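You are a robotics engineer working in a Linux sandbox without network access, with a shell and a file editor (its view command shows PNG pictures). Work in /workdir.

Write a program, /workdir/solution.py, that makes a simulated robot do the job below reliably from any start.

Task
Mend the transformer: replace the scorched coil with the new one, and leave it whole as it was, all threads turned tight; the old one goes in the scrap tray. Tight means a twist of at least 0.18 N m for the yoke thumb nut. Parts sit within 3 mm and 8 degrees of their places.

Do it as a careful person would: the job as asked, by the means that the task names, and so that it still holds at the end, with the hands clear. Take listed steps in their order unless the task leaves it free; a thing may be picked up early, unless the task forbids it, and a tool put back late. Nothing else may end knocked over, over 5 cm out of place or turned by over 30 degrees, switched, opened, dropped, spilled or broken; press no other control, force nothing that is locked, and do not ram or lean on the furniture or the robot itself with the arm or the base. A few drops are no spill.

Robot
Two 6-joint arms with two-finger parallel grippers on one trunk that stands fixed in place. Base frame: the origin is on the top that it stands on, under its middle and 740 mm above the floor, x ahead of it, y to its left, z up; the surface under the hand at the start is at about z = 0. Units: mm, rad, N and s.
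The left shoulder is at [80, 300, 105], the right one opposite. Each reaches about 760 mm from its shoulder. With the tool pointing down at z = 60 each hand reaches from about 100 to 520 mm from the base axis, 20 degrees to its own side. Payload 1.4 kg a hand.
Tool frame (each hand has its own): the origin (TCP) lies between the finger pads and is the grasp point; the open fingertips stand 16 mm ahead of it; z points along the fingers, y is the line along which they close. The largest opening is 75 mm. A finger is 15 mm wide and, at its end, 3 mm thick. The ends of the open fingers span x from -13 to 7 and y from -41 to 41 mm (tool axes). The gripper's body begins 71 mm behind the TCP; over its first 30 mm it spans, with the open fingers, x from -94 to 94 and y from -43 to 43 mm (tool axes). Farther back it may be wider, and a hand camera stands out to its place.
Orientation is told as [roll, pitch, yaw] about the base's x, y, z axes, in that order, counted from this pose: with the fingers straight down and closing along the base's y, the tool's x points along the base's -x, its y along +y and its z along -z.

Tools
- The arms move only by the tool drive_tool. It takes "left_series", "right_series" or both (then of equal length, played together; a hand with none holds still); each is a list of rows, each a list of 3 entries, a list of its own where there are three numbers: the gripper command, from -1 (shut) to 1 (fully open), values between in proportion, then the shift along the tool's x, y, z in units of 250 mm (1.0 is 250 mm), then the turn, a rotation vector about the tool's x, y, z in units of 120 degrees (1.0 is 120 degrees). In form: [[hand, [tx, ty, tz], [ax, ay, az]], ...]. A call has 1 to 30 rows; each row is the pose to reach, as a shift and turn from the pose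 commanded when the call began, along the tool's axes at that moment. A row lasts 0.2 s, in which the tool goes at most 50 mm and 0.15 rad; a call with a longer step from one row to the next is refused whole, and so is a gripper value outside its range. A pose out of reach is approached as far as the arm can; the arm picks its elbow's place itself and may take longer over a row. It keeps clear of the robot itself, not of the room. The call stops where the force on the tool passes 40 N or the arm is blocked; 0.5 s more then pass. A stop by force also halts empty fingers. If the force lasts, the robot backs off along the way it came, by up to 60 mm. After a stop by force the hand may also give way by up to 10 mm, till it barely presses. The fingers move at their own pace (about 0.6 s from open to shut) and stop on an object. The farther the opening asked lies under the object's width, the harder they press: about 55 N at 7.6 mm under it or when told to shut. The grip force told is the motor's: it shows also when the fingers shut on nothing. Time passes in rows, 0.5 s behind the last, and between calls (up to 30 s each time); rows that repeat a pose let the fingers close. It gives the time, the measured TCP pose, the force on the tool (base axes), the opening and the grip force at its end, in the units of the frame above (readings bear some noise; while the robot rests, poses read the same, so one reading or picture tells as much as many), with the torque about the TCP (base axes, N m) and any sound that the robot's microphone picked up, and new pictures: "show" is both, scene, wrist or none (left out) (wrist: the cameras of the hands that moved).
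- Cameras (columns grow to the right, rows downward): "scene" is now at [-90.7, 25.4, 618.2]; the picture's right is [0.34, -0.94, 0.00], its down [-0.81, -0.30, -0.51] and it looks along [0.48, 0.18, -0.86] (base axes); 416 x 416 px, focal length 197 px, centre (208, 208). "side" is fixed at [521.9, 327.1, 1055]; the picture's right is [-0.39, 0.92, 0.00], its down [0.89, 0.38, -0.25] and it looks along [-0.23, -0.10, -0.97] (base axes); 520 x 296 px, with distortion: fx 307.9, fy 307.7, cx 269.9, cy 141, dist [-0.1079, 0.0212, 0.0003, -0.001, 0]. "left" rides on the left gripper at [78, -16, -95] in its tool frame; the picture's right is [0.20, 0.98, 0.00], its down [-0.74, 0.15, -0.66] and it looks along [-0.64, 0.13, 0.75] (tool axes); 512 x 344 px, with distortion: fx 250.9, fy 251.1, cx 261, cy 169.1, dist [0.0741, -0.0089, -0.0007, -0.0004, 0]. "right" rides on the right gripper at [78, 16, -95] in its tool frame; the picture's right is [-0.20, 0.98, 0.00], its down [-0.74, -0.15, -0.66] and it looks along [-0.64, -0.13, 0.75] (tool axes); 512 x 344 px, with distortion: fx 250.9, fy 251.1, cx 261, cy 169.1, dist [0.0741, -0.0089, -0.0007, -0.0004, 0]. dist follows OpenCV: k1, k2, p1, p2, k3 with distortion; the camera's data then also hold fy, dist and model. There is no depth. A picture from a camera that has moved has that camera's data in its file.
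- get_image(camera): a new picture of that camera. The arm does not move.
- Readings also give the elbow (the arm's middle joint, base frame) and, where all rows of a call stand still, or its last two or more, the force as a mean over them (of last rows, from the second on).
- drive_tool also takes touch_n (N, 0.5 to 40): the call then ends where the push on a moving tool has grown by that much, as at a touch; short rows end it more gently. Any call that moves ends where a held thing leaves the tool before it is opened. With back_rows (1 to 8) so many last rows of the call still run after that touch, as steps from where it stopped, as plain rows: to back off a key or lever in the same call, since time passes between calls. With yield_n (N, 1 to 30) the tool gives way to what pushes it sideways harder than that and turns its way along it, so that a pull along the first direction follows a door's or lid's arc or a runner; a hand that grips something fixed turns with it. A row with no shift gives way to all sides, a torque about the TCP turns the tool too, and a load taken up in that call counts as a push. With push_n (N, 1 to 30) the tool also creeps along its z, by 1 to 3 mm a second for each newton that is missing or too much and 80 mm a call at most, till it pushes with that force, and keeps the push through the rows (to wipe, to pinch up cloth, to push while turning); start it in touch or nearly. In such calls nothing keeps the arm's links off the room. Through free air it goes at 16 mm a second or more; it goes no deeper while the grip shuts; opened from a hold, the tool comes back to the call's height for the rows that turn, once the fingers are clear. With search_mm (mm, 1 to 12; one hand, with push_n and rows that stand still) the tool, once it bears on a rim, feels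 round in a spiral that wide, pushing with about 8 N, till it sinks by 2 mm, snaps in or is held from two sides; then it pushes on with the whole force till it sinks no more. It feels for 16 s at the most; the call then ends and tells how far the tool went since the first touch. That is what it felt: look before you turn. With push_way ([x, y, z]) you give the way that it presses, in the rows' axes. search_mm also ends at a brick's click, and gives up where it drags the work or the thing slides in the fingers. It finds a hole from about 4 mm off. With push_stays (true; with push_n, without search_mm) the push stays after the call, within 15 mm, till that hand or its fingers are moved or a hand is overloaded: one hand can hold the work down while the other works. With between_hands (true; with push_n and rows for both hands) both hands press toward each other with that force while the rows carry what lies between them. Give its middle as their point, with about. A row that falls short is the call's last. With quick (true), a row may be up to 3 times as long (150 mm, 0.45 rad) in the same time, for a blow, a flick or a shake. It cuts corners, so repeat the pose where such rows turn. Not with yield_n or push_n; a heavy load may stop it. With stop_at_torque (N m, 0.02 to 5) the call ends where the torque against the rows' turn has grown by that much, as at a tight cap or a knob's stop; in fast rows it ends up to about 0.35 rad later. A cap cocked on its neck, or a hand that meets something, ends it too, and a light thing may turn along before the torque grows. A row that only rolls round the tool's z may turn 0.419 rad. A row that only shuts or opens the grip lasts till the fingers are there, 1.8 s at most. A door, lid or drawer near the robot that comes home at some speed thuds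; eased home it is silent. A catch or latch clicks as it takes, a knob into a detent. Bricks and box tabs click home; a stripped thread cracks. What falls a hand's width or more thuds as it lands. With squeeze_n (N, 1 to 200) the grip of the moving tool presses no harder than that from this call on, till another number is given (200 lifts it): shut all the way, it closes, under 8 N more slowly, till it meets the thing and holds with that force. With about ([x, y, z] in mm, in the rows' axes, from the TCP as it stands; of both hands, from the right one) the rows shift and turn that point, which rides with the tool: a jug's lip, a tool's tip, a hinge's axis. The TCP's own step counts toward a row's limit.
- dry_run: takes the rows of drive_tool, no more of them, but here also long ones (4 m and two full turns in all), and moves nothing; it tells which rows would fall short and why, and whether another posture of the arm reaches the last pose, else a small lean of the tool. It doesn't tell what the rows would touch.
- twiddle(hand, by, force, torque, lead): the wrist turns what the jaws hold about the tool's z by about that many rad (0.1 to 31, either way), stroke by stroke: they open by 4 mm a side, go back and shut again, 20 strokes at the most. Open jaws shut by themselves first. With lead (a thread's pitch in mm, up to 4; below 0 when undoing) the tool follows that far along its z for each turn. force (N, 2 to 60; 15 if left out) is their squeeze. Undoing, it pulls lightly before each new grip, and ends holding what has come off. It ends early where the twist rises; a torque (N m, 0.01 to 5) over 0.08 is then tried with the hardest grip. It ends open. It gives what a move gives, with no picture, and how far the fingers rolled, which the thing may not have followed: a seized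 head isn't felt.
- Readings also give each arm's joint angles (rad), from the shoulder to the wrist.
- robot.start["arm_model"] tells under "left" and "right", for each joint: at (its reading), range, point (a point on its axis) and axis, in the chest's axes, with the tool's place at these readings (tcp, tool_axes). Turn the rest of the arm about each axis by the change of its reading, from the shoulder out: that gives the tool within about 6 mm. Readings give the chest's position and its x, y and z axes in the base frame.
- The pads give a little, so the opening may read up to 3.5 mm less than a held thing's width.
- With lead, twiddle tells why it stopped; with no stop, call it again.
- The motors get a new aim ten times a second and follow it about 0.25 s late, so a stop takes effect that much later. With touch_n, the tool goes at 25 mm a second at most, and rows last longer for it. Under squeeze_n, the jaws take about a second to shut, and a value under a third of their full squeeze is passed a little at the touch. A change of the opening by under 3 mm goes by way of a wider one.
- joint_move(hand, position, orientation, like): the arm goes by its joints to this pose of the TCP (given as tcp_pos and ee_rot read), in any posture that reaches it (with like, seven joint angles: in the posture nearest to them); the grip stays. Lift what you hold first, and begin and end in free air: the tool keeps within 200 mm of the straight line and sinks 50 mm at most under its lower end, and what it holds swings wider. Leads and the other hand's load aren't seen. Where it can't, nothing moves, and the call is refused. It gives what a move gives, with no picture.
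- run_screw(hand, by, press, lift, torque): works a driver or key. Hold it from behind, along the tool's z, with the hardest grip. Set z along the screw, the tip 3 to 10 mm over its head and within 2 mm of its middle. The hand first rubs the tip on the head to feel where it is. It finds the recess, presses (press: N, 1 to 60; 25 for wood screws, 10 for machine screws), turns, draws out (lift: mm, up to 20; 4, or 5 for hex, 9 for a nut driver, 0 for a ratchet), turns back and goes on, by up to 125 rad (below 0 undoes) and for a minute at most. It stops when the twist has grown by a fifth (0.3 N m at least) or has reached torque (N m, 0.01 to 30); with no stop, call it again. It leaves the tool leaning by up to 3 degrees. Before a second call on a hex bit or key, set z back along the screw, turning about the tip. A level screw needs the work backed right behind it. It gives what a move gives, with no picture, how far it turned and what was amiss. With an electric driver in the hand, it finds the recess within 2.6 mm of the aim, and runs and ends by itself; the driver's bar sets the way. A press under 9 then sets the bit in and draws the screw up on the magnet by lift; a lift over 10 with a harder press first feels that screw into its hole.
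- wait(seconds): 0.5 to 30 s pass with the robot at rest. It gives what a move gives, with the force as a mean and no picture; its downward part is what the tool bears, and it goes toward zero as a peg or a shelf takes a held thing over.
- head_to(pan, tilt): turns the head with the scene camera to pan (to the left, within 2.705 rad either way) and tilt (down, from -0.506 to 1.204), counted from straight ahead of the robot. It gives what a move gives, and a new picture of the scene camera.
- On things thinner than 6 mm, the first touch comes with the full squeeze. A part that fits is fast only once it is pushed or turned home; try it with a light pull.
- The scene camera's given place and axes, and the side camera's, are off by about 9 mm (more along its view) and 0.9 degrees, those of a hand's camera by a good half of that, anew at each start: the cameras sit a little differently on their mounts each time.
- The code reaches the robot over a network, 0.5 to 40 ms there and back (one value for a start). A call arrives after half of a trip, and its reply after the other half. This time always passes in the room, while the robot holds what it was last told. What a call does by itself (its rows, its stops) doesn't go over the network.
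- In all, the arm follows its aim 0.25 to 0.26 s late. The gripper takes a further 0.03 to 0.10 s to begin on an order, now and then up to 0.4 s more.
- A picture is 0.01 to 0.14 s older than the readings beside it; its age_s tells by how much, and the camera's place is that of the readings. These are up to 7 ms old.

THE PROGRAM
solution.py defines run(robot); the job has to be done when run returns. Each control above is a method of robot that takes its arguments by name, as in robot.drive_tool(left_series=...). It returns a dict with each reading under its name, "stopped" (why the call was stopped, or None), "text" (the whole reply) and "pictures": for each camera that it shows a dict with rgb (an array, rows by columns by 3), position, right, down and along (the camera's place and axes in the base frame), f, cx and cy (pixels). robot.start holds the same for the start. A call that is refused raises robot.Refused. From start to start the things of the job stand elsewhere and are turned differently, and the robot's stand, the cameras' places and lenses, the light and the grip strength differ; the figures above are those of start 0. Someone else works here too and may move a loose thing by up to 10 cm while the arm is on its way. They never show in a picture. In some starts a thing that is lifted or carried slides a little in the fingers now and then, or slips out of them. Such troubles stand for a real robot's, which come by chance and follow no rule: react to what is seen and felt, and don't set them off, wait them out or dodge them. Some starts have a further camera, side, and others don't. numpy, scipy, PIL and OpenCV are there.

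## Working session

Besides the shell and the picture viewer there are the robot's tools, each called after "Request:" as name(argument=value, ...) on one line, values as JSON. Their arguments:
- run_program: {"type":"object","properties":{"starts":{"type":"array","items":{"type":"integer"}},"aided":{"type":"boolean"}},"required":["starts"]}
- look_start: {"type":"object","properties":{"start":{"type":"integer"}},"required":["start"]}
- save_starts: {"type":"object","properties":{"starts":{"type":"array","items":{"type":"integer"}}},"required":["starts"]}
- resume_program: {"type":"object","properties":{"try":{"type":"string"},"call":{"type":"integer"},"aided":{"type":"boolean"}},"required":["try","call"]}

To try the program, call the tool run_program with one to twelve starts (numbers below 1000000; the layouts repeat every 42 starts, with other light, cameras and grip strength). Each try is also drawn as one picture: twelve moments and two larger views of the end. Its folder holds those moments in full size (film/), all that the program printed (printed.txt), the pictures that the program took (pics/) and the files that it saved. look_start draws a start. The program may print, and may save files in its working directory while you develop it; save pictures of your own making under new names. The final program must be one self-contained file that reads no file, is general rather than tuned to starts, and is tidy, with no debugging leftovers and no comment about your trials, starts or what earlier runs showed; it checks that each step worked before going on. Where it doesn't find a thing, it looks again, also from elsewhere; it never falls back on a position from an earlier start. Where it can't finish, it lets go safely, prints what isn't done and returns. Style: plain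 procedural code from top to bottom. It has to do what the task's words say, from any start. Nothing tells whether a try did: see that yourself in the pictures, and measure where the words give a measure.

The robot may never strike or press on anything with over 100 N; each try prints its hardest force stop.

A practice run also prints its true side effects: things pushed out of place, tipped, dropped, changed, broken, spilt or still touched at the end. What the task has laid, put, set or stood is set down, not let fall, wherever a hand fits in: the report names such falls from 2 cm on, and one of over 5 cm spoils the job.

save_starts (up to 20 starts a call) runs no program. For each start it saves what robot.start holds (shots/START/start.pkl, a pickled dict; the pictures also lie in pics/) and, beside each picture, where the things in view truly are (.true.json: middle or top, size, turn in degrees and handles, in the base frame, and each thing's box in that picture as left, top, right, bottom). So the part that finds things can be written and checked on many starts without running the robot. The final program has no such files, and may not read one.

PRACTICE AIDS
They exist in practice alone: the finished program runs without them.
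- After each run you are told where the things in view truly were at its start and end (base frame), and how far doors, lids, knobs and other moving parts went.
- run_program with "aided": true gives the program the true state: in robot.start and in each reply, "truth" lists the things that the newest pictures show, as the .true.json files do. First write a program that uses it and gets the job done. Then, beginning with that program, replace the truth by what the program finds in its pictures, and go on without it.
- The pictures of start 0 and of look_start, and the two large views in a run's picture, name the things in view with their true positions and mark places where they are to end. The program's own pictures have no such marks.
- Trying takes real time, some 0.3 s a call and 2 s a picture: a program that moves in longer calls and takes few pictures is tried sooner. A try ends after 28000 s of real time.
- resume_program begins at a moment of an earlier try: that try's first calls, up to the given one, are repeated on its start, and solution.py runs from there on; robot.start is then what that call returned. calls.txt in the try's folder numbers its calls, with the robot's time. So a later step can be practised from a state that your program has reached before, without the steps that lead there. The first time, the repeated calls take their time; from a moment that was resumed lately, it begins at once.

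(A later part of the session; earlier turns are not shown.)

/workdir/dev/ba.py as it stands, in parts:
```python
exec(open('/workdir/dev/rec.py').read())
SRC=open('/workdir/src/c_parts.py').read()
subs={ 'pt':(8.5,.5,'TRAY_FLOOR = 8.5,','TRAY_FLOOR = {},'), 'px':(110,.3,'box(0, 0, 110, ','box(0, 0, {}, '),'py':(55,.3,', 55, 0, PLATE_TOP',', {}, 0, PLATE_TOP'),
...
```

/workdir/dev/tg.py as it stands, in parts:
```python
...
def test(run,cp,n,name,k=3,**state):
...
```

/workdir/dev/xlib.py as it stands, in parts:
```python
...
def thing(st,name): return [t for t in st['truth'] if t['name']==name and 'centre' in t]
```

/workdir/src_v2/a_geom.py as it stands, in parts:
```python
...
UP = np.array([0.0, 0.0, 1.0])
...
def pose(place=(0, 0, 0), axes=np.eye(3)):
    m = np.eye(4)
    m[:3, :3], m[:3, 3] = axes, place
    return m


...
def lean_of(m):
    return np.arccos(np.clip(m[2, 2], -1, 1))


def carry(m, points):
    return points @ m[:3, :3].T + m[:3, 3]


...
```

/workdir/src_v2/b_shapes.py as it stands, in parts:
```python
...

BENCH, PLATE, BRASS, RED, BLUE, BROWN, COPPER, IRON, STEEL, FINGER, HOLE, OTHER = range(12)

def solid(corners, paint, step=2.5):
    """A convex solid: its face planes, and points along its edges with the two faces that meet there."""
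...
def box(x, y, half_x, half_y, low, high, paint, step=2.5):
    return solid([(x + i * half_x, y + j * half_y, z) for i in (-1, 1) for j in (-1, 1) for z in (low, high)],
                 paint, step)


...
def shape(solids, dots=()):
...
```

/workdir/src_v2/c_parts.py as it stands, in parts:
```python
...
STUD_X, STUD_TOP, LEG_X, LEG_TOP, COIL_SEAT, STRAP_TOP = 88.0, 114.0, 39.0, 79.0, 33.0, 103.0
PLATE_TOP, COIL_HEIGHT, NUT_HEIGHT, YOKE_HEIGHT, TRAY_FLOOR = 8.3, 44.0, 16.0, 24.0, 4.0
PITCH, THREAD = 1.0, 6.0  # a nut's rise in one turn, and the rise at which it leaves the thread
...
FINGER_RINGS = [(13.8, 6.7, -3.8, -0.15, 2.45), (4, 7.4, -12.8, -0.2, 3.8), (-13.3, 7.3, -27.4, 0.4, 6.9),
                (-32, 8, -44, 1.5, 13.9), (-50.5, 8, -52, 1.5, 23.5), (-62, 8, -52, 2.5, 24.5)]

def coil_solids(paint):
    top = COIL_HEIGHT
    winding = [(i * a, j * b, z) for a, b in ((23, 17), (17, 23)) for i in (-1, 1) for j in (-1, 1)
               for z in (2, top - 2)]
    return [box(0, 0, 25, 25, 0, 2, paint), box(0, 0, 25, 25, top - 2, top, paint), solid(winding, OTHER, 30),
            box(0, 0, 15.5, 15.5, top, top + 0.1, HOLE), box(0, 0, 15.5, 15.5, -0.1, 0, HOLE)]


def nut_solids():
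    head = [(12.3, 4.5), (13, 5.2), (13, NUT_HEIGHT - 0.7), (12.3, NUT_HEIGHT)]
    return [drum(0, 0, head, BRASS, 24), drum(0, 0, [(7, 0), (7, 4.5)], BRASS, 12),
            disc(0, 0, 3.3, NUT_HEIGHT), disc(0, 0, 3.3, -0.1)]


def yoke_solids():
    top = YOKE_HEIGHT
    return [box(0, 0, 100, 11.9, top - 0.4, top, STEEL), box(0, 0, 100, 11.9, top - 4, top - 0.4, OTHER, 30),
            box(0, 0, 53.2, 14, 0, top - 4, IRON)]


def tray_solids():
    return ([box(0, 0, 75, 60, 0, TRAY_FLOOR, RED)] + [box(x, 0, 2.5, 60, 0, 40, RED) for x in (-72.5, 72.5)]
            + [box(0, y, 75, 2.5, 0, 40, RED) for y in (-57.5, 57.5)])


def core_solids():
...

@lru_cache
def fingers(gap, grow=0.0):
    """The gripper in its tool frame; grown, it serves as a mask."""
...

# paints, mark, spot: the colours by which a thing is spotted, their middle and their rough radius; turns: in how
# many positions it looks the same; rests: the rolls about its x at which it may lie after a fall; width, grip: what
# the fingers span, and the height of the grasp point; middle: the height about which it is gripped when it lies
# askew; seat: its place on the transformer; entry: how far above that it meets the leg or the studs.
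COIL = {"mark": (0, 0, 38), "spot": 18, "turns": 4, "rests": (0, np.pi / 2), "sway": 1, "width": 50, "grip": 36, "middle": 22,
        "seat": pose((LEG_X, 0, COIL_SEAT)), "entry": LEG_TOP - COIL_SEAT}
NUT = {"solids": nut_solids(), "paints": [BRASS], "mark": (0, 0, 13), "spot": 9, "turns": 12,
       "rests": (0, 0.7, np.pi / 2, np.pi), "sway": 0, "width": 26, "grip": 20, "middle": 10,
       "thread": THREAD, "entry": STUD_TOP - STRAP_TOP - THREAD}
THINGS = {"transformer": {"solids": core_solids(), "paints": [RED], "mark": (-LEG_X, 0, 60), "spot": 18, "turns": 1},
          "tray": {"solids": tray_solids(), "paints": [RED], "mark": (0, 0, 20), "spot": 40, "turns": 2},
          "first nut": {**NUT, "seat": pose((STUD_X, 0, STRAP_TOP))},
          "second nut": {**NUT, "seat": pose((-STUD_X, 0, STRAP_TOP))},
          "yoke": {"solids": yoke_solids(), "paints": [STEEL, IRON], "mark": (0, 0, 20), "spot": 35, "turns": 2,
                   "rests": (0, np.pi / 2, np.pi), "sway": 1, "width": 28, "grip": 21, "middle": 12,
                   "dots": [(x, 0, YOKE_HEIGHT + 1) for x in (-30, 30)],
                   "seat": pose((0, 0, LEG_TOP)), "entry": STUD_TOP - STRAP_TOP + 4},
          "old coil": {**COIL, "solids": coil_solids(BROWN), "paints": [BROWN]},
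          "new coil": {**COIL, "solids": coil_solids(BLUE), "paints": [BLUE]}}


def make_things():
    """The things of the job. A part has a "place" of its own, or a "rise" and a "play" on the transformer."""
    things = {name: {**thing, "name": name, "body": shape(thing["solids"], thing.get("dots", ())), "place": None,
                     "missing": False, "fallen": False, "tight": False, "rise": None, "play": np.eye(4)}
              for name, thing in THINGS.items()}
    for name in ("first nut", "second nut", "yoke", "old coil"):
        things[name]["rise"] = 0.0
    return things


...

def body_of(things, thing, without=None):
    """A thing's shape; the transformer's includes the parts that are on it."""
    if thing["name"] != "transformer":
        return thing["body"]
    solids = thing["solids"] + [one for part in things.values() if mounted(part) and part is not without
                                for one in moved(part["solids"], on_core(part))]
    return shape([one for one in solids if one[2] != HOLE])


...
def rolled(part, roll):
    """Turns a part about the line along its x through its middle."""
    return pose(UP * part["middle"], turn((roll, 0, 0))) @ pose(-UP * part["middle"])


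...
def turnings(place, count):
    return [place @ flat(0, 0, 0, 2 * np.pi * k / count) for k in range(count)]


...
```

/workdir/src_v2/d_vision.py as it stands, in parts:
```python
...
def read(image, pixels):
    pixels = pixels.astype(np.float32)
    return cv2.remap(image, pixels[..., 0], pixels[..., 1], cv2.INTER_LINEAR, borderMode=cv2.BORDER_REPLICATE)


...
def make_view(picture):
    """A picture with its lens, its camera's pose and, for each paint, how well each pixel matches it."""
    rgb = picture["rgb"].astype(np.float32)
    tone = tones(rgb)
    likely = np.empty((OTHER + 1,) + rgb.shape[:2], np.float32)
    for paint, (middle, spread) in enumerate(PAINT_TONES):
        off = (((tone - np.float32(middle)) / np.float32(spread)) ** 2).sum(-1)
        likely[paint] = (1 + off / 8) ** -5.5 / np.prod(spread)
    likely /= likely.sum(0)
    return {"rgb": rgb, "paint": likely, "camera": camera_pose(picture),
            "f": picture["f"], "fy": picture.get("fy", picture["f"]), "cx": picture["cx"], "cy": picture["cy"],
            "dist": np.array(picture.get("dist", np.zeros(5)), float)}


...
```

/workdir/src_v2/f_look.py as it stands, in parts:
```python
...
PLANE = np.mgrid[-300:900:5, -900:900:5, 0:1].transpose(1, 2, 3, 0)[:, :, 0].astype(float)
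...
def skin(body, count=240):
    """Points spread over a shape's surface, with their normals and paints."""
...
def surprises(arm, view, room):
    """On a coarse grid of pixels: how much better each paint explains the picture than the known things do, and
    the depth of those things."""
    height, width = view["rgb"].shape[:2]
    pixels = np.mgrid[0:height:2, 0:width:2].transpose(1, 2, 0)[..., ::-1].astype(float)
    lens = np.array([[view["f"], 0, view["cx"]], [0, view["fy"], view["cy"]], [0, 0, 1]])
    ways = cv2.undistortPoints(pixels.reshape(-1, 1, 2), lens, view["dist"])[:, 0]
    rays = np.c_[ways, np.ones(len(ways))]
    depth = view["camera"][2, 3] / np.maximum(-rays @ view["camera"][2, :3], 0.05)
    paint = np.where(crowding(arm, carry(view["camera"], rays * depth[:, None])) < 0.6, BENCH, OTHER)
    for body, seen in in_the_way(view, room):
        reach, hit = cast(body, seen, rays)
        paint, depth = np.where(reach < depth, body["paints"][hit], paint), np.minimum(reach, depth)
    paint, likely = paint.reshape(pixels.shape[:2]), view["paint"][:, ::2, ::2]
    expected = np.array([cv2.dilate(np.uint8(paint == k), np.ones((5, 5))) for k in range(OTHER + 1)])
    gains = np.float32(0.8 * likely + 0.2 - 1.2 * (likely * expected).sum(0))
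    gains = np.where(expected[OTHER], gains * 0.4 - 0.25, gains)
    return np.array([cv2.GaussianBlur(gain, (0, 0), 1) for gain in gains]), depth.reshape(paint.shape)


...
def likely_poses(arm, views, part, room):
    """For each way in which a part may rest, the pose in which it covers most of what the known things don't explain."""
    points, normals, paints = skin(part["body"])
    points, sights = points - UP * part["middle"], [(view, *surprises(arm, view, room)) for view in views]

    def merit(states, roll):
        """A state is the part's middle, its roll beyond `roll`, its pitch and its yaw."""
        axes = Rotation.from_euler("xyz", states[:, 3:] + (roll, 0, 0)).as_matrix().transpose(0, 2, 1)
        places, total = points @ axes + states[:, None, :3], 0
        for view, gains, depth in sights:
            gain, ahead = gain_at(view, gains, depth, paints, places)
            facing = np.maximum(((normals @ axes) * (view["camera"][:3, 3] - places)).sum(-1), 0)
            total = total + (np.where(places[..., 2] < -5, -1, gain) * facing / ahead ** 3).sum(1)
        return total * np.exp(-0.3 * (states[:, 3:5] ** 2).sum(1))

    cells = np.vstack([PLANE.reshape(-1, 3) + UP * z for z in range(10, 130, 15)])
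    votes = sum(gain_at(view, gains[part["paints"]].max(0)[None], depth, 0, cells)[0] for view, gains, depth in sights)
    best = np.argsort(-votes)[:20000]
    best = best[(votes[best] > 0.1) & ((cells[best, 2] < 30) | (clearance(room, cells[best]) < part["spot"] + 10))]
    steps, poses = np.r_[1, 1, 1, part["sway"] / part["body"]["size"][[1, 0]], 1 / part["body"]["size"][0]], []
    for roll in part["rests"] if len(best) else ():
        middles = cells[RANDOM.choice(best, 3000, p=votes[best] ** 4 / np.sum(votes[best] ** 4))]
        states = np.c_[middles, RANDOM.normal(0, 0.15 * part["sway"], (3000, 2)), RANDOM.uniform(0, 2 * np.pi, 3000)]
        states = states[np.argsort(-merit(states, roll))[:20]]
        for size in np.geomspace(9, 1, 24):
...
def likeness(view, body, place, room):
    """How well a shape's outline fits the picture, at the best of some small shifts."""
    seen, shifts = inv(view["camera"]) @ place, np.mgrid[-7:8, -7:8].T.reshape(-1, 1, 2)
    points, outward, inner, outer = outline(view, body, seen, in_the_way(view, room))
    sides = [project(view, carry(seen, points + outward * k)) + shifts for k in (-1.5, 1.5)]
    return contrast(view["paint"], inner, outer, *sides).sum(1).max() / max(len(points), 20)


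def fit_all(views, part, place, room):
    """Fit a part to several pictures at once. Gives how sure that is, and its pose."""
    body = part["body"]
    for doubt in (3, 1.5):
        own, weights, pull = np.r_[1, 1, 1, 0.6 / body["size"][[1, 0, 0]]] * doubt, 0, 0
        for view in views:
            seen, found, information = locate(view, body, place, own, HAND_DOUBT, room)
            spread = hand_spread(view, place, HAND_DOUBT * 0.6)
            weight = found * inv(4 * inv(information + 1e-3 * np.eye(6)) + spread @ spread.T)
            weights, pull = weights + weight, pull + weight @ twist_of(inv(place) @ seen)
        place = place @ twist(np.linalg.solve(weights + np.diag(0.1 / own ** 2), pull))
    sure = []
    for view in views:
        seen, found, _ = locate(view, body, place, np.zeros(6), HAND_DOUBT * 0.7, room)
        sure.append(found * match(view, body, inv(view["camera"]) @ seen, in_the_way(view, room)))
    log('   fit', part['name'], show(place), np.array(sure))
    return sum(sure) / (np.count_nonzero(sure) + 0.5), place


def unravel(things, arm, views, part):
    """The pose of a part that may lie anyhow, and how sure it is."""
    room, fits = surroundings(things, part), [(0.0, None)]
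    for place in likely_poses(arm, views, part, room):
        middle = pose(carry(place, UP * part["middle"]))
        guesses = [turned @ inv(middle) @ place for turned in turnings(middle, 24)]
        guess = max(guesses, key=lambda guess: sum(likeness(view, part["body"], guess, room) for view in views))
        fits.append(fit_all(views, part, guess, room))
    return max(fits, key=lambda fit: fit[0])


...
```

```bash
cd /workdir && for r in runs/025_start* runs/020* runs/026_start{9,13,22,3,20}; do awk -v r=$r '/^#/{n=$1} /^STEP/{s=$0} /^righting/{s=s " RIGHTING"} /^  load/{ z=$6; if (z<0) z=-z; if ($2<0.45 || z>3.5) print r, n, s, $0}' $r/log.txt; done | cut -c6-170; for r in runs/025_start* runs/019* runs/026_start{9,13,22,3,20,17}; do echo $r; grep -B2 "slipped out" $r/log.txt | grep -v "gap 0.0 3[0-9].[0-9] \[\]" | grep -A1 "held thing left" | cut -c1-175; done
```

```text
025_start14 #55 STEP bring ('first nut', 'bench')   load 0.53 slid [-1.5 -0.4 -13.2 | 0.1 -2.1 -0.0]
025_start41 #118 STEP bring ('yoke', 'bench')   load 0.86 slid [0.6 0.0 4.3 | -0.0 -2.2 -0.4]
025_start41 #258 STEP screw_on ('first nut',) RIGHTING RIGHTING   load 0.16 slid [-0.5 0.0 -3.5 | -0.0 -0.5 -0.0]
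020_start7 #209 STEP bring ('yoke', 'transformer')   load 0.58 slid [-0.2 0.0 -3.9 | 0.0 -1.3 -0.1]
020_start7 #211 STEP bring ('yoke', 'transformer')   load 0.4 slid [-0.3 -0.4 -4.4 | 0.2 -0.0 -0.2]
020_start7 #217 STEP bring ('yoke', 'transformer')   load 0.42 slid [-0.0 0.1 -0.9 | -0.0 0.6 0.1]
020_start7 #223 STEP bring ('yoke', 'transformer')   load 0.41 slid [-0.0 0.1 -1.0 | -0.0 0.5 0.1]
020_start7 #226 STEP bring ('yoke', 'transformer')   load 0.41 slid [-0.3 -0.3 -4.2 | 0.1 -0.9 -0.1]
020_start7 #228 STEP bring ('yoke', 'transformer')   load 0.41 slid [0.0 0.1 -0.9 | 0.0 0.5 0.1]
020_start7 #235 STEP bring ('yoke', 'transformer')   load 0.41 slid [-0.3 -0.0 -3.7 | -0.0 -1.3 0.0]
020_start7 #237 STEP bring ('yoke', 'transformer')   load 0.31 slid [-0.1 0.0 -1.9 | 0.1 0.4 -0.1]
026_start9 #340 STEP bring ('new coil', 'transformer')   load 0.64 slid [0.6 0.0 8.8 | 0.1 -4.9 0.0]
026_start9 #585 STEP screw_on ('first nut',) RIGHTING   load 0.07 slid [-0.2 0.0 -2.2 | -0.0 -0.2 0.0]
026_start9 #675 STEP screw_on ('first nut',) RIGHTING RIGHTING RIGHTING RIGHTING   load 0.23 slid [0.8 -0.1 6.5 | 0.0 1.0 0.0]
026_start9 #705 STEP screw_on ('first nut',) RIGHTING RIGHTING RIGHTING RIGHTING RIGHTING   load 0.05 slid [-0.2 -0.0 -2.2 | -0.0 -0.3 0.0]
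026_start9 #828 STEP screw_on ('first nut',) RIGHTING   load 0.05 slid [0.3 -0.0 2.7 | 0.0 0.3 0.0]
026_start9 #858 STEP screw_on ('first nut',) RIGHTING RIGHTING   load 0.17 slid [0.8 -0.1 5.9 | 0.0 1.0 0.0]
026_start9 #888 STEP screw_on ('first nut',) RIGHTING RIGHTING RIGHTING   load 0.09 slid [-0.4 -0.1 -3.3 | 0.0 -0.6 0.0]
026_start9 #918 STEP screw_on ('first nut',) RIGHTING RIGHTING RIGHTING RIGHTING   load 0.08 slid [0.6 -0.1 5.2 | 0.0 0.7 -0.0]
026_start13 #192 STEP bring ('old coil', 'tray')   load 0.69 slid [1.2 0.3 5.1 | -0.1 -3.1 0.0]
runs/025_start0
runs/025_start11
runs/025_start14
#132 drive_tool left 24 {'show': 'none'} t 297.5 p [261.6, 95.5, 163.3] [0.017, 0.005, -1.864] F [0.7, -1.8, 1.2] T [0.03, -0.01, 0.06] gap 0.0 33.6 ['stopped in row 14 (left 
SETBACK the yoke slipped out of the fingers
runs/025_start41
#158 drive_tool left 7 {'show': 'none'} t 352.9 p [237.8, 94.6, 66.3] [0.038, -0.105, -2.822] F [0.4, -0.4, 0.4] T [0.02, 0.04, -0.02] gap 0.0 44.4 ['stopped in row 7 (left ha
SETBACK the new coil slipped out of the fingers
--
#222 drive_tool left 20 {'show': 'none'} t 480.3 p [253.7, 309.1, 164.7] [-0.031, -0.044, 0.339] F [-0.3, -0.3, -0.8] T [-0.01, -0.04, 0.04] gap 0.0 28.9 ['stopped in row 8 (l
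SETBACK the first nut slipped out of the fingers
runs/019_start0
#131 drive_tool left 20 {'show': 'none'} t 293.6 p [287.9, 125.0, 191.7] [-0.081, -0.326, 0.602] F [2.2, -1.3, 0.6] T [-0.03, 0.04, 0.02] gap 0.0 41.9 ['stopped in row 8 (left
SETBACK the old coil slipped out of the fingers
--
#164 drive_tool left 21 {'show': 'none'} t 364.1 p [199.3, 100.5, 188.9] [0.077, 0.033, -2.869] F [0.0, 1.9, -2.4] T [0.01, -0.01, -0.05] gap 0.0 42.2 ['heard: thud', 'stopped
SETBACK the new coil slipped out of the fingers
runs/019_start3
runs/026_start9
#193 drive_tool left 26 {'show': 'none'} t 517.7 p [282.5, 159.8, 100.9] [-0.052, -0.077, 0.463] F [0.6, -0.4, 0.6] T [0.02, 0.0, 0.0] gap 0.0 35.6 ['stopped in row 17 (left h
SETBACK the yoke slipped out of the fingers
--
#530 drive_tool left 5 {'show': 'none'} t 1382.7 p [100.6, 53.0, 162.9] [-0.043, 0.031, -0.567] F [-0.2, 1.4, -1.3] T [0.0, 0.0, -0.01] gap 0.0 36.4 ['stopped in row 5 (left h
SETBACK the first nut slipped out of the fingers
runs/026_start13
runs/026_start22
#54 drive_tool left 30 {'show': 'none'} t 139.9 p [187.0, 221.7, 163.2] [-0.139, 0.049, 1.188] F [0.1, -1.0, 0.2] T [-0.02, 0.02, -0.03] gap 0.0 42.1 ['heard: thud', 'stopped 
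SETBACK the first nut slipped out of the fingers
runs/026_start3
runs/026_start20
runs/026_start17
```

```bash
cd /workdir && python3 - <<'EOF'
import re
def sub(f, old, new, count=1):
    p='src/'+f; s=open(p).read()
    assert s.count(old)>=1, (f, old[:60])
    assert count!=1 or s.count(old)==1, (f, 'multiple', old[:60])
    open(p,'w').write(s.replace(old,new))

# ---- shapes
sub('b_shapes.py','BENCH, PLATE, BRASS, RED, BLUE, BROWN, COPPER, IRON, STEEL, FINGER, HOLE, OTHER = range(12)',
 '# The paints that pictures are sorted into. METAL stands for iron or steel.\nBENCH, PLATE, BRASS, RED, BLUE, BROWN, COPPER, IRON, STEEL, FINGER, HOLE, OTHER, METAL = range(13)')
sub('c_parts.py','''                (-32, 8, -44, 1.5, 13.9), (-50.5, 8, -52, 1.5, 23.5), (-62, 8, -52, 2.5, 24.5)]''',
'''                (-32, 8, -44, 1.5, 13.9), (-43, 8, -66, 1.5, 19.6), (-50.5, 8, -96, 1.5, 23.5),
                (-62, 8, -96, 2.5, 24.5)]''')
sub('c_parts.py','''def yoke_solids():
    top = YOKE_HEIGHT
    return [box(0, 0, 100, 11.9, top - 0.4, top, STEEL), box(0, 0, 100, 11.9, top - 4, top - 0.4, OTHER, 30),
            box(0, 0, 53.2, 14, 0, top - 4, IRON)]
''','''def yoke_solids(rest):
    """The yoke's steel strap is bright only where it faces up; its upright faces mirror the bench."""
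    low, top = YOKE_HEIGHT - 4, YOKE_HEIGHT
    strap = {"upright": [box(0, 0, 100, 11.9, top - 0.4, top, STEEL), box(0, 0, 100, 11.9, low, top - 0.4, OTHER, 30)],
             "on its side": [box(0, y, 100, 0.2, low, top, METAL) for y in (-11.7, 11.7)]
             + [box(0, 0, 100, 11.5, low, top, BENCH, 30)],
             "upside down": [box(0, 0, 100, 11.9, low, low + 0.4, METAL), box(0, 0, 100, 11.9, low + 0.4, top, OTHER, 30)]}
    return strap[rest] + [box(0, 0, 53.2, 14, 0, low, IRON if rest == "upright" else METAL)]
''')
s=open('src/c_parts.py').read()
a=s.index('@lru_cache\ndef fingers'); b=s.index('# paints, mark, spot')
s=s[:a]+'''def finger_solids(gap, grow=0.0):
    """The fingers and their racks in the tool frame; grown, they serve as a mask."""
    solids = []
    for side in (-1, 1):
        rings = [[(x, side * (gap / 2 + y), z + grow) for x in (near + grow, far - grow)
                  for y in (inner - grow, outer + grow)] for z, near, far, inner, outer in FINGER_RINGS]
        solids += [solid(rings[k] + rings[k + 1], OTHER if grow or k > 2 else FINGER, 1.5) for k in range(6)]
    return solids + [box(-13, gap / 2 - 8, 17 + grow, 33 + grow, -75, -61 + grow, OTHER, 30),
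                     box(-13, 0, 14, 50, -90, -68 + grow, OTHER, 30)]


@lru_cache
def fingers(gap, grow=0.0):
    return shape(finger_solids(gap, grow))


@lru_cache
def gripper(gap):
    """The whole hand: the fingers, the body, the wrist, and the camera on its boom."""
    return shape(finger_solids(gap) + [box(-43, 0, 51, 43, -90, -62, OTHER), box(-44, 0, 30, 30, -190, -90, OTHER),
                                       box(25, 0, 45, 20, -115, -103, OTHER), box(81, 0, 17, 38, -122, -85, OTHER)])


'''+s[b:]
a=s.index('# paints, mark, spot'); b=s.index('def make_things')
s=s[:a]+'''# paints, mark, spot: the colours by which a thing is spotted, their middle and their rough radius; turns: in how
# many positions it looks the same; rests: the rolls about its x at which it may lie after a fall; sway: whether it
# is also sought at slants between those; width, grip: what the fingers span, and the height of the grasp point;
# middle: the height about which it is gripped when it lies askew; seat: its place on the transformer; entry: how
# far above that it meets the leg or the studs.
COIL = {"mark": (0, 0, 38), "spot": 18, "turns": 4, "rests": (0, np.pi / 2), "sway": 1, "width": 50, "grip": 36,
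        "middle": 22, "seat": pose((LEG_X, 0, COIL_SEAT)), "entry": LEG_TOP - COIL_SEAT}
NUT = {"solids": nut_solids(), "paints": [BRASS], "mark": (0, 0, 13), "spot": 9, "turns": 12,
       "rests": (0, 0.7, np.pi / 2, 2.6, np.pi), "sway": 0, "width": 26, "grip": 20, "middle": 10,
       "thread": THREAD, "entry": STUD_TOP - STRAP_TOP - THREAD}
YOKE = {"solids": yoke_solids("upright"), "toppled": [shape(yoke_solids(rest)) for rest in ("on its side", "upside down")],
        "dots": [(x, 0, YOKE_HEIGHT + 1) for x in (-30, 30)], "paints": [METAL], "mark": (0, 0, 20), "spot": 35,
        "turns": 2, "rests": (0, np.pi / 2, np.pi), "sway": 1, "width": 28, "grip": 21, "middle": 12,
        "seat": pose((0, 0, LEG_TOP)), "entry": STUD_TOP - STRAP_TOP + 4}
THINGS = {"transformer": {"solids": core_solids(), "paints": [RED], "mark": (-LEG_X, 0, 60), "spot": 18, "turns": 1},
          "tray": {"solids": tray_solids(), "paints": [RED], "mark": (0, 0, 20), "spot": 40, "turns": 2},
          "first nut": {**NUT, "seat": pose((STUD_X, 0, STRAP_TOP))},
          "second nut": {**NUT, "seat": pose((-STUD_X, 0, STRAP_TOP))},
          "yoke": YOKE,
          "old coil": {**COIL, "solids": coil_solids(BROWN), "paints": [BROWN]},
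          "new coil": {**COIL, "solids": coil_solids(BLUE), "paints": [BLUE]}}


'''+s[b:]
open('src/c_parts.py','w').write(s)
sub('c_parts.py','''def body_of(things, thing, without=None):
    """A thing's shape; the transformer's includes the parts that are on it."""
    if thing["name"] != "transformer":
        return thing["body"]
''','''def looks(thing, place):
    """A thing's shape as it looks at this pose."""
    rest = 0 if place is None else round(lean_of(place) / (np.pi / 2))
    return thing["toppled"][rest - 1] if rest and "toppled" in thing else thing["body"]


def body_of(things, thing, without=None):
    """A thing's shape; the transformer's includes the parts that are on it."""
    if thing["name"] != "transformer":
        return looks(thing, thing["place"])
''')
# ---- vision
sub('d_vision.py','''    likely = np.empty((OTHER + 1,) + rgb.shape[:2], np.float32)''','''    likely = np.zeros((METAL + 1,) + rgb.shape[:2], np.float32)''')
sub('d_vision.py','''    likely /= likely.sum(0)
''','''    likely /= likely.sum(0)
    likely[METAL] = likely[IRON] + likely[STEEL]
''')
sub('f_look.py','for k in range(OTHER + 1)])','for k in range(METAL + 1)])')
sub('f_look.py','''    points, normals, paints = skin(part["body"])
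    points, sights = points - UP * part["middle"], [(view, *surprises(arm, view, room)) for view in views]

    def merit(states, roll):
        """A state is the part's middle, its roll beyond `roll`, its pitch and its yaw."""
        axes = Rotation.from_euler("xyz", states[:, 3:] + (roll, 0, 0)).as_matrix().transpose(0, 2, 1)
        places, total = points @ axes + states[:, None, :3], 0
''','''    sights = [(view, *surprises(arm, view, room)) for view in views]
    skins = {roll: skin(looks(part, rolled(part, roll))) for roll in part["rests"]}

    def merit(states, roll):
        """A state is the part's middle, its roll beyond `roll`, its pitch and its yaw."""
        points, normals, paints = skins[roll]
        axes = Rotation.from_euler("xyz", states[:, 3:] + (roll, 0, 0)).as_matrix().transpose(0, 2, 1)
        places, total = (points - UP * part["middle"]) @ axes + states[:, None, :3], 0
''')
sub('f_look.py','''    cells = np.vstack([PLANE.reshape(-1, 3) + UP * z for z in range(10, 130, 15)])
''','''    cells = np.vstack([PLANE[norm(PLANE - arm["base"], axis=-1) < 580] + UP * z for z in range(10, 130, 15)])
''')
sub('f_look.py','''    body = part["body"]
    for doubt in (3, 1.5):''','''    body = looks(part, place)
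    for doubt in (3, 1.5):''')
sub('f_look.py','''        middle = pose(carry(place, UP * part["middle"]))
        guesses = [turned @ inv(middle) @ place for turned in turnings(middle, 24)]
        guess = max(guesses, key=lambda guess: sum(likeness(view, part["body"], guess, room) for view in views))''',
'''        body, middle = looks(part, place), pose(carry(place, UP * part["middle"]))
        guesses = [turned @ inv(middle) @ place for turned in turnings(middle, 24)]
        guess = max(guesses, key=lambda guess: sum(likeness(view, body, guess, room) for view in views))''')
EOF
sed -i 's/draw(v,\[(part\[.body.\],place)\])/draw(v,[(looks(part,place),place)])/' dev/tg.py
cat > dev/t1.py <<'EOF'
exec(open('/workdir/dev/tg.py').read())
which=int(sys.argv[1]); ims=[]
C=[('026_start20',161,n,'yoke',k) for n,k in ((136,3),(142,3),(154,5),(160,3),(231,3),(281,3))]+[('026_start13',164,n,'yoke',3) for n in (158,164)]+[('026_start17',184,184,'yoke',3)]+[('026_start9',238,n,'yoke',3) for n in (184,208,238)]+[('026_start9',407,n,'yoke',3) for n in (435,462)]
D=[('026_start22',20,n,'first nut',3) for n in (62,68,87,120,139,160)]+[('026_start9',101,n,'first nut',3) for n in (71,101)]+[('026_start9',155,155,'second nut',3),('026_start20',115,115,'second nut',3),('026_start13',244,271,'first nut',3)]+[('026_start9',488,n,'first nut',3) for n in (520,545,574,604,634)]
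for c in (C,D)[which]: test(*c)
EOF
python3 dev/t1.py 0 > /tmp/a.txt 2>&1 & python3 dev/t1.py 1 > /tmp/b.txt 2>&1; wait; cat /tmp/a.txt /tmp/b.txt | sed 's/array//; s/026_start//'
```

```text
20 136 yoke => 0.25 (([348., 316.,  14.]), '(346.6 321.6 24.4 | yaw 16.7 lean 148.6)') TRUE [([356.0, 306.0, 14.0], -162.0, 90)] 10s
20 142 yoke => 0.51 (([349., 317.,  12.]), '(353.2 306.2 14.3 | yaw -161.2 lean 99.7)') TRUE [([356.0, 306.0, 14.0], -162.0, 90)] 14s
20 154 yoke => 0.53 (([341., 316.,  21.]), '(344.4 304.2 20.9 | yaw -165.5 lean 88.5)') TRUE [([356.0, 306.0, 14.0], -162.0, 90)] 19s
20 160 yoke => 0.47 (([349., 318.,  12.]), '(353.1 306.7 14.3 | yaw -160.6 lean 101.4)') TRUE [([356.0, 306.0, 14.0], -162.0, 90)] 13s
20 231 yoke => 0.49 (([349., 318.,  12.]), '(353.1 307.0 14.0 | yaw -160.9 lean 100.0)') TRUE [([356.0, 306.0, 14.0], -162.0, 90)] 16s
20 281 yoke => 0.56 (([349., 319.,  12.]), '(352.9 308.0 12.4 | yaw -161.1 lean 94.0)') TRUE [([356.0, 306.0, 14.0], -162.0, 90)] 17s
13 158 yoke => 0.7 (([328., 467.,  10.]), '(328.1 466.7 -1.6 | yaw 31.7 lean 0.4)') TRUE [([309.0, 468.0, 12.0], -148.0, 0)] 14s
13 164 yoke => 0.7 (([328., 466.,  11.]), '(328.4 466.3 -1.4 | yaw 31.6 lean 0.4)') TRUE [([309.0, 468.0, 12.0], -148.0, 0)] 14s
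17 184 yoke => 0.69 (([341., -22.,  13.]), '(341.0 -21.6 1.2 | yaw -167.6 lean 0.9)') TRUE [([345.0, -20.0, 12.0], -167.0, 0)] 14s
9 184 yoke => 0.64 (([278., 173.,  11.]), '(278.0 172.7 -1.2 | yaw -154.0 lean 0.3)') TRUE [([281.0, 164.0, 12.0], -155.0, 0)] 14s
9 208 yoke => 0.63 (([276., 174.,  10.]), '(276.1 174.1 -1.5 | yaw -156.6 lean 0.5)') TRUE [([279.0, 165.0, 12.0], -158.0, 0)] 14s
9 238 yoke => 0.72 (([219., 247.,  10.]), '(219.6 247.2 -1.6 | yaw 44.9 lean 0.6)') TRUE [([223.0, 239.0, 12.0], -136.0, 0)] 14s
9 435 yoke => 0.73 (([218., 249.,  10.]), '(218.1 249.5 -1.8 | yaw 41.9 lean 0.1)') TRUE [([221.0, 242.0, 12.0], -139.0, 0)] 13s
9 462 yoke => 0.68 (([261., 220.,  10.]), '(261.4 220.2 -2.0 | yaw -72.2 lean 0.2)') TRUE [([265.0, 212.0, 12.0], 107.0, 0)] 15s
22 62 first nut => 0.48 (([191., 225.,   8.]), '(186.7 224.2 17.1 | yaw 103.7 lean 154.0)') TRUE [([200.0, 224.0, 12.0], 71.0, 157)] 13s
22 68 first nut => 0.46 (([191., 224.,   7.]), '(186.2 224.5 16.1 | yaw 84.3 lean 151.7)') TRUE [([200.0, 224.0, 12.0], 71.0, 157)] 14s
22 87 first nut => 0.48 (([191., 224.,   7.]), '(186.4 224.8 16.0 | yaw 82.2 lean 151.7)') TRUE [([200.0, 224.0, 12.0], 71.0, 157)] 14s
22 120 first nut => 0.48 (([191., 225.,   7.]), '(186.4 224.7 15.8 | yaw 82.7 lean 152.6)') TRUE [([200.0, 224.0, 12.0], 71.0, 157)] 13s
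22 139 first nut => 0.48 (([191., 225.,   8.]), '(186.4 225.0 16.6 | yaw 83.8 lean 152.3)') TRUE [([200.0, 224.0, 12.0], 71.0, 157)] 13s
22 160 first nut => 0.48 (([191., 225.,   7.]), '(186.5 224.5 16.0 | yaw 82.3 lean 153.0)') TRUE [([200.0, 224.0, 12.0], 71.0, 157)] 14s
9 71 first nut => 0.54 (([220., 111.,  16.]), '(220.4 111.3 6.2 | yaw 19.3 lean 0.5)') TRUE [([221.0, 104.0, 17.0], -1.0, 0)] 14s
9 101 first nut => 0.76 (([297., 223.,   8.]), '(297.1 223.2 -1.9 | yaw -141.8 lean 0.3)') TRUE [([301.0, 213.0, 8.0], -9.0, 0)] 13s
9 155 second nut => 0.62 (([272., 385.,   9.]), '(271.6 385.2 -1.2 | yaw -177.8 lean 0.7)') TRUE [([280.0, 377.0, 8.0], -45.0, 0), ([301.0, 213.0, 8.0], -9.0, 0)] 14s
20 115 second nut => 0.68 (([293., 205.,   8.]), '(292.8 204.5 -1.5 | yaw 139.3 lean 0.9)') TRUE [([300.0, 193.0, 8.0], 5.0, 0), ([214.0, 174.0, 8.0], -35.0, 0)] 14s
13 271 first nut => 0.64 (([289., 354.,   9.]), '(289.2 353.6 -0.9 | yaw -174.9 lean 0.6)') TRUE [([338.0, 395.0, 8.0], -174.0, 0), ([270.0, 356.0, 8.0], -91.0, 0)] 13s
9 520 first nut => 0.64 (([110.,  40.,  11.]), '(110.2 39.9 0.7 | yaw 98.2 lean 1.6)') TRUE [([280.0, 377.0, 8.0], -45.0, 0), ([111.0, 36.0, 8.0], -161.0, 0)] 15s
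9 545 first nut => 0.66 (([123.,  -1.,   7.]), '(123.1 -0.7 17.3 | yaw -70.1 lean 177.3)') TRUE [([280.0, 377.0, 8.0], -45.0, 0), ([124.0, -5.0, 8.0], -153.0, 180)] 13s
9 574 first nut => 0.63 (([154., -44.,   9.]), '(154.4 -44.0 18.6 | yaw 14.0 lean 177.5)') TRUE [([280.0, 377.0, 8.0], -45.0, 0), ([154.0, -50.0, 8.0], -134.0, 180)] 13s
9 604 first nut => 0.63 (([158., -55.,   8.]), '(157.8 -54.4 18.1 | yaw -143.6 lean 177.8)') TRUE [([280.0, 377.0, 8.0], -45.0, 0), ([158.0, -60.0, 8.0], -126.0, 180)] 13s
9 634 first nut => 0.63 (([159., -56.,   9.]), '(158.6 -55.8 18.8 | yaw 85.4 lean 177.7)') TRUE [] 11s
```

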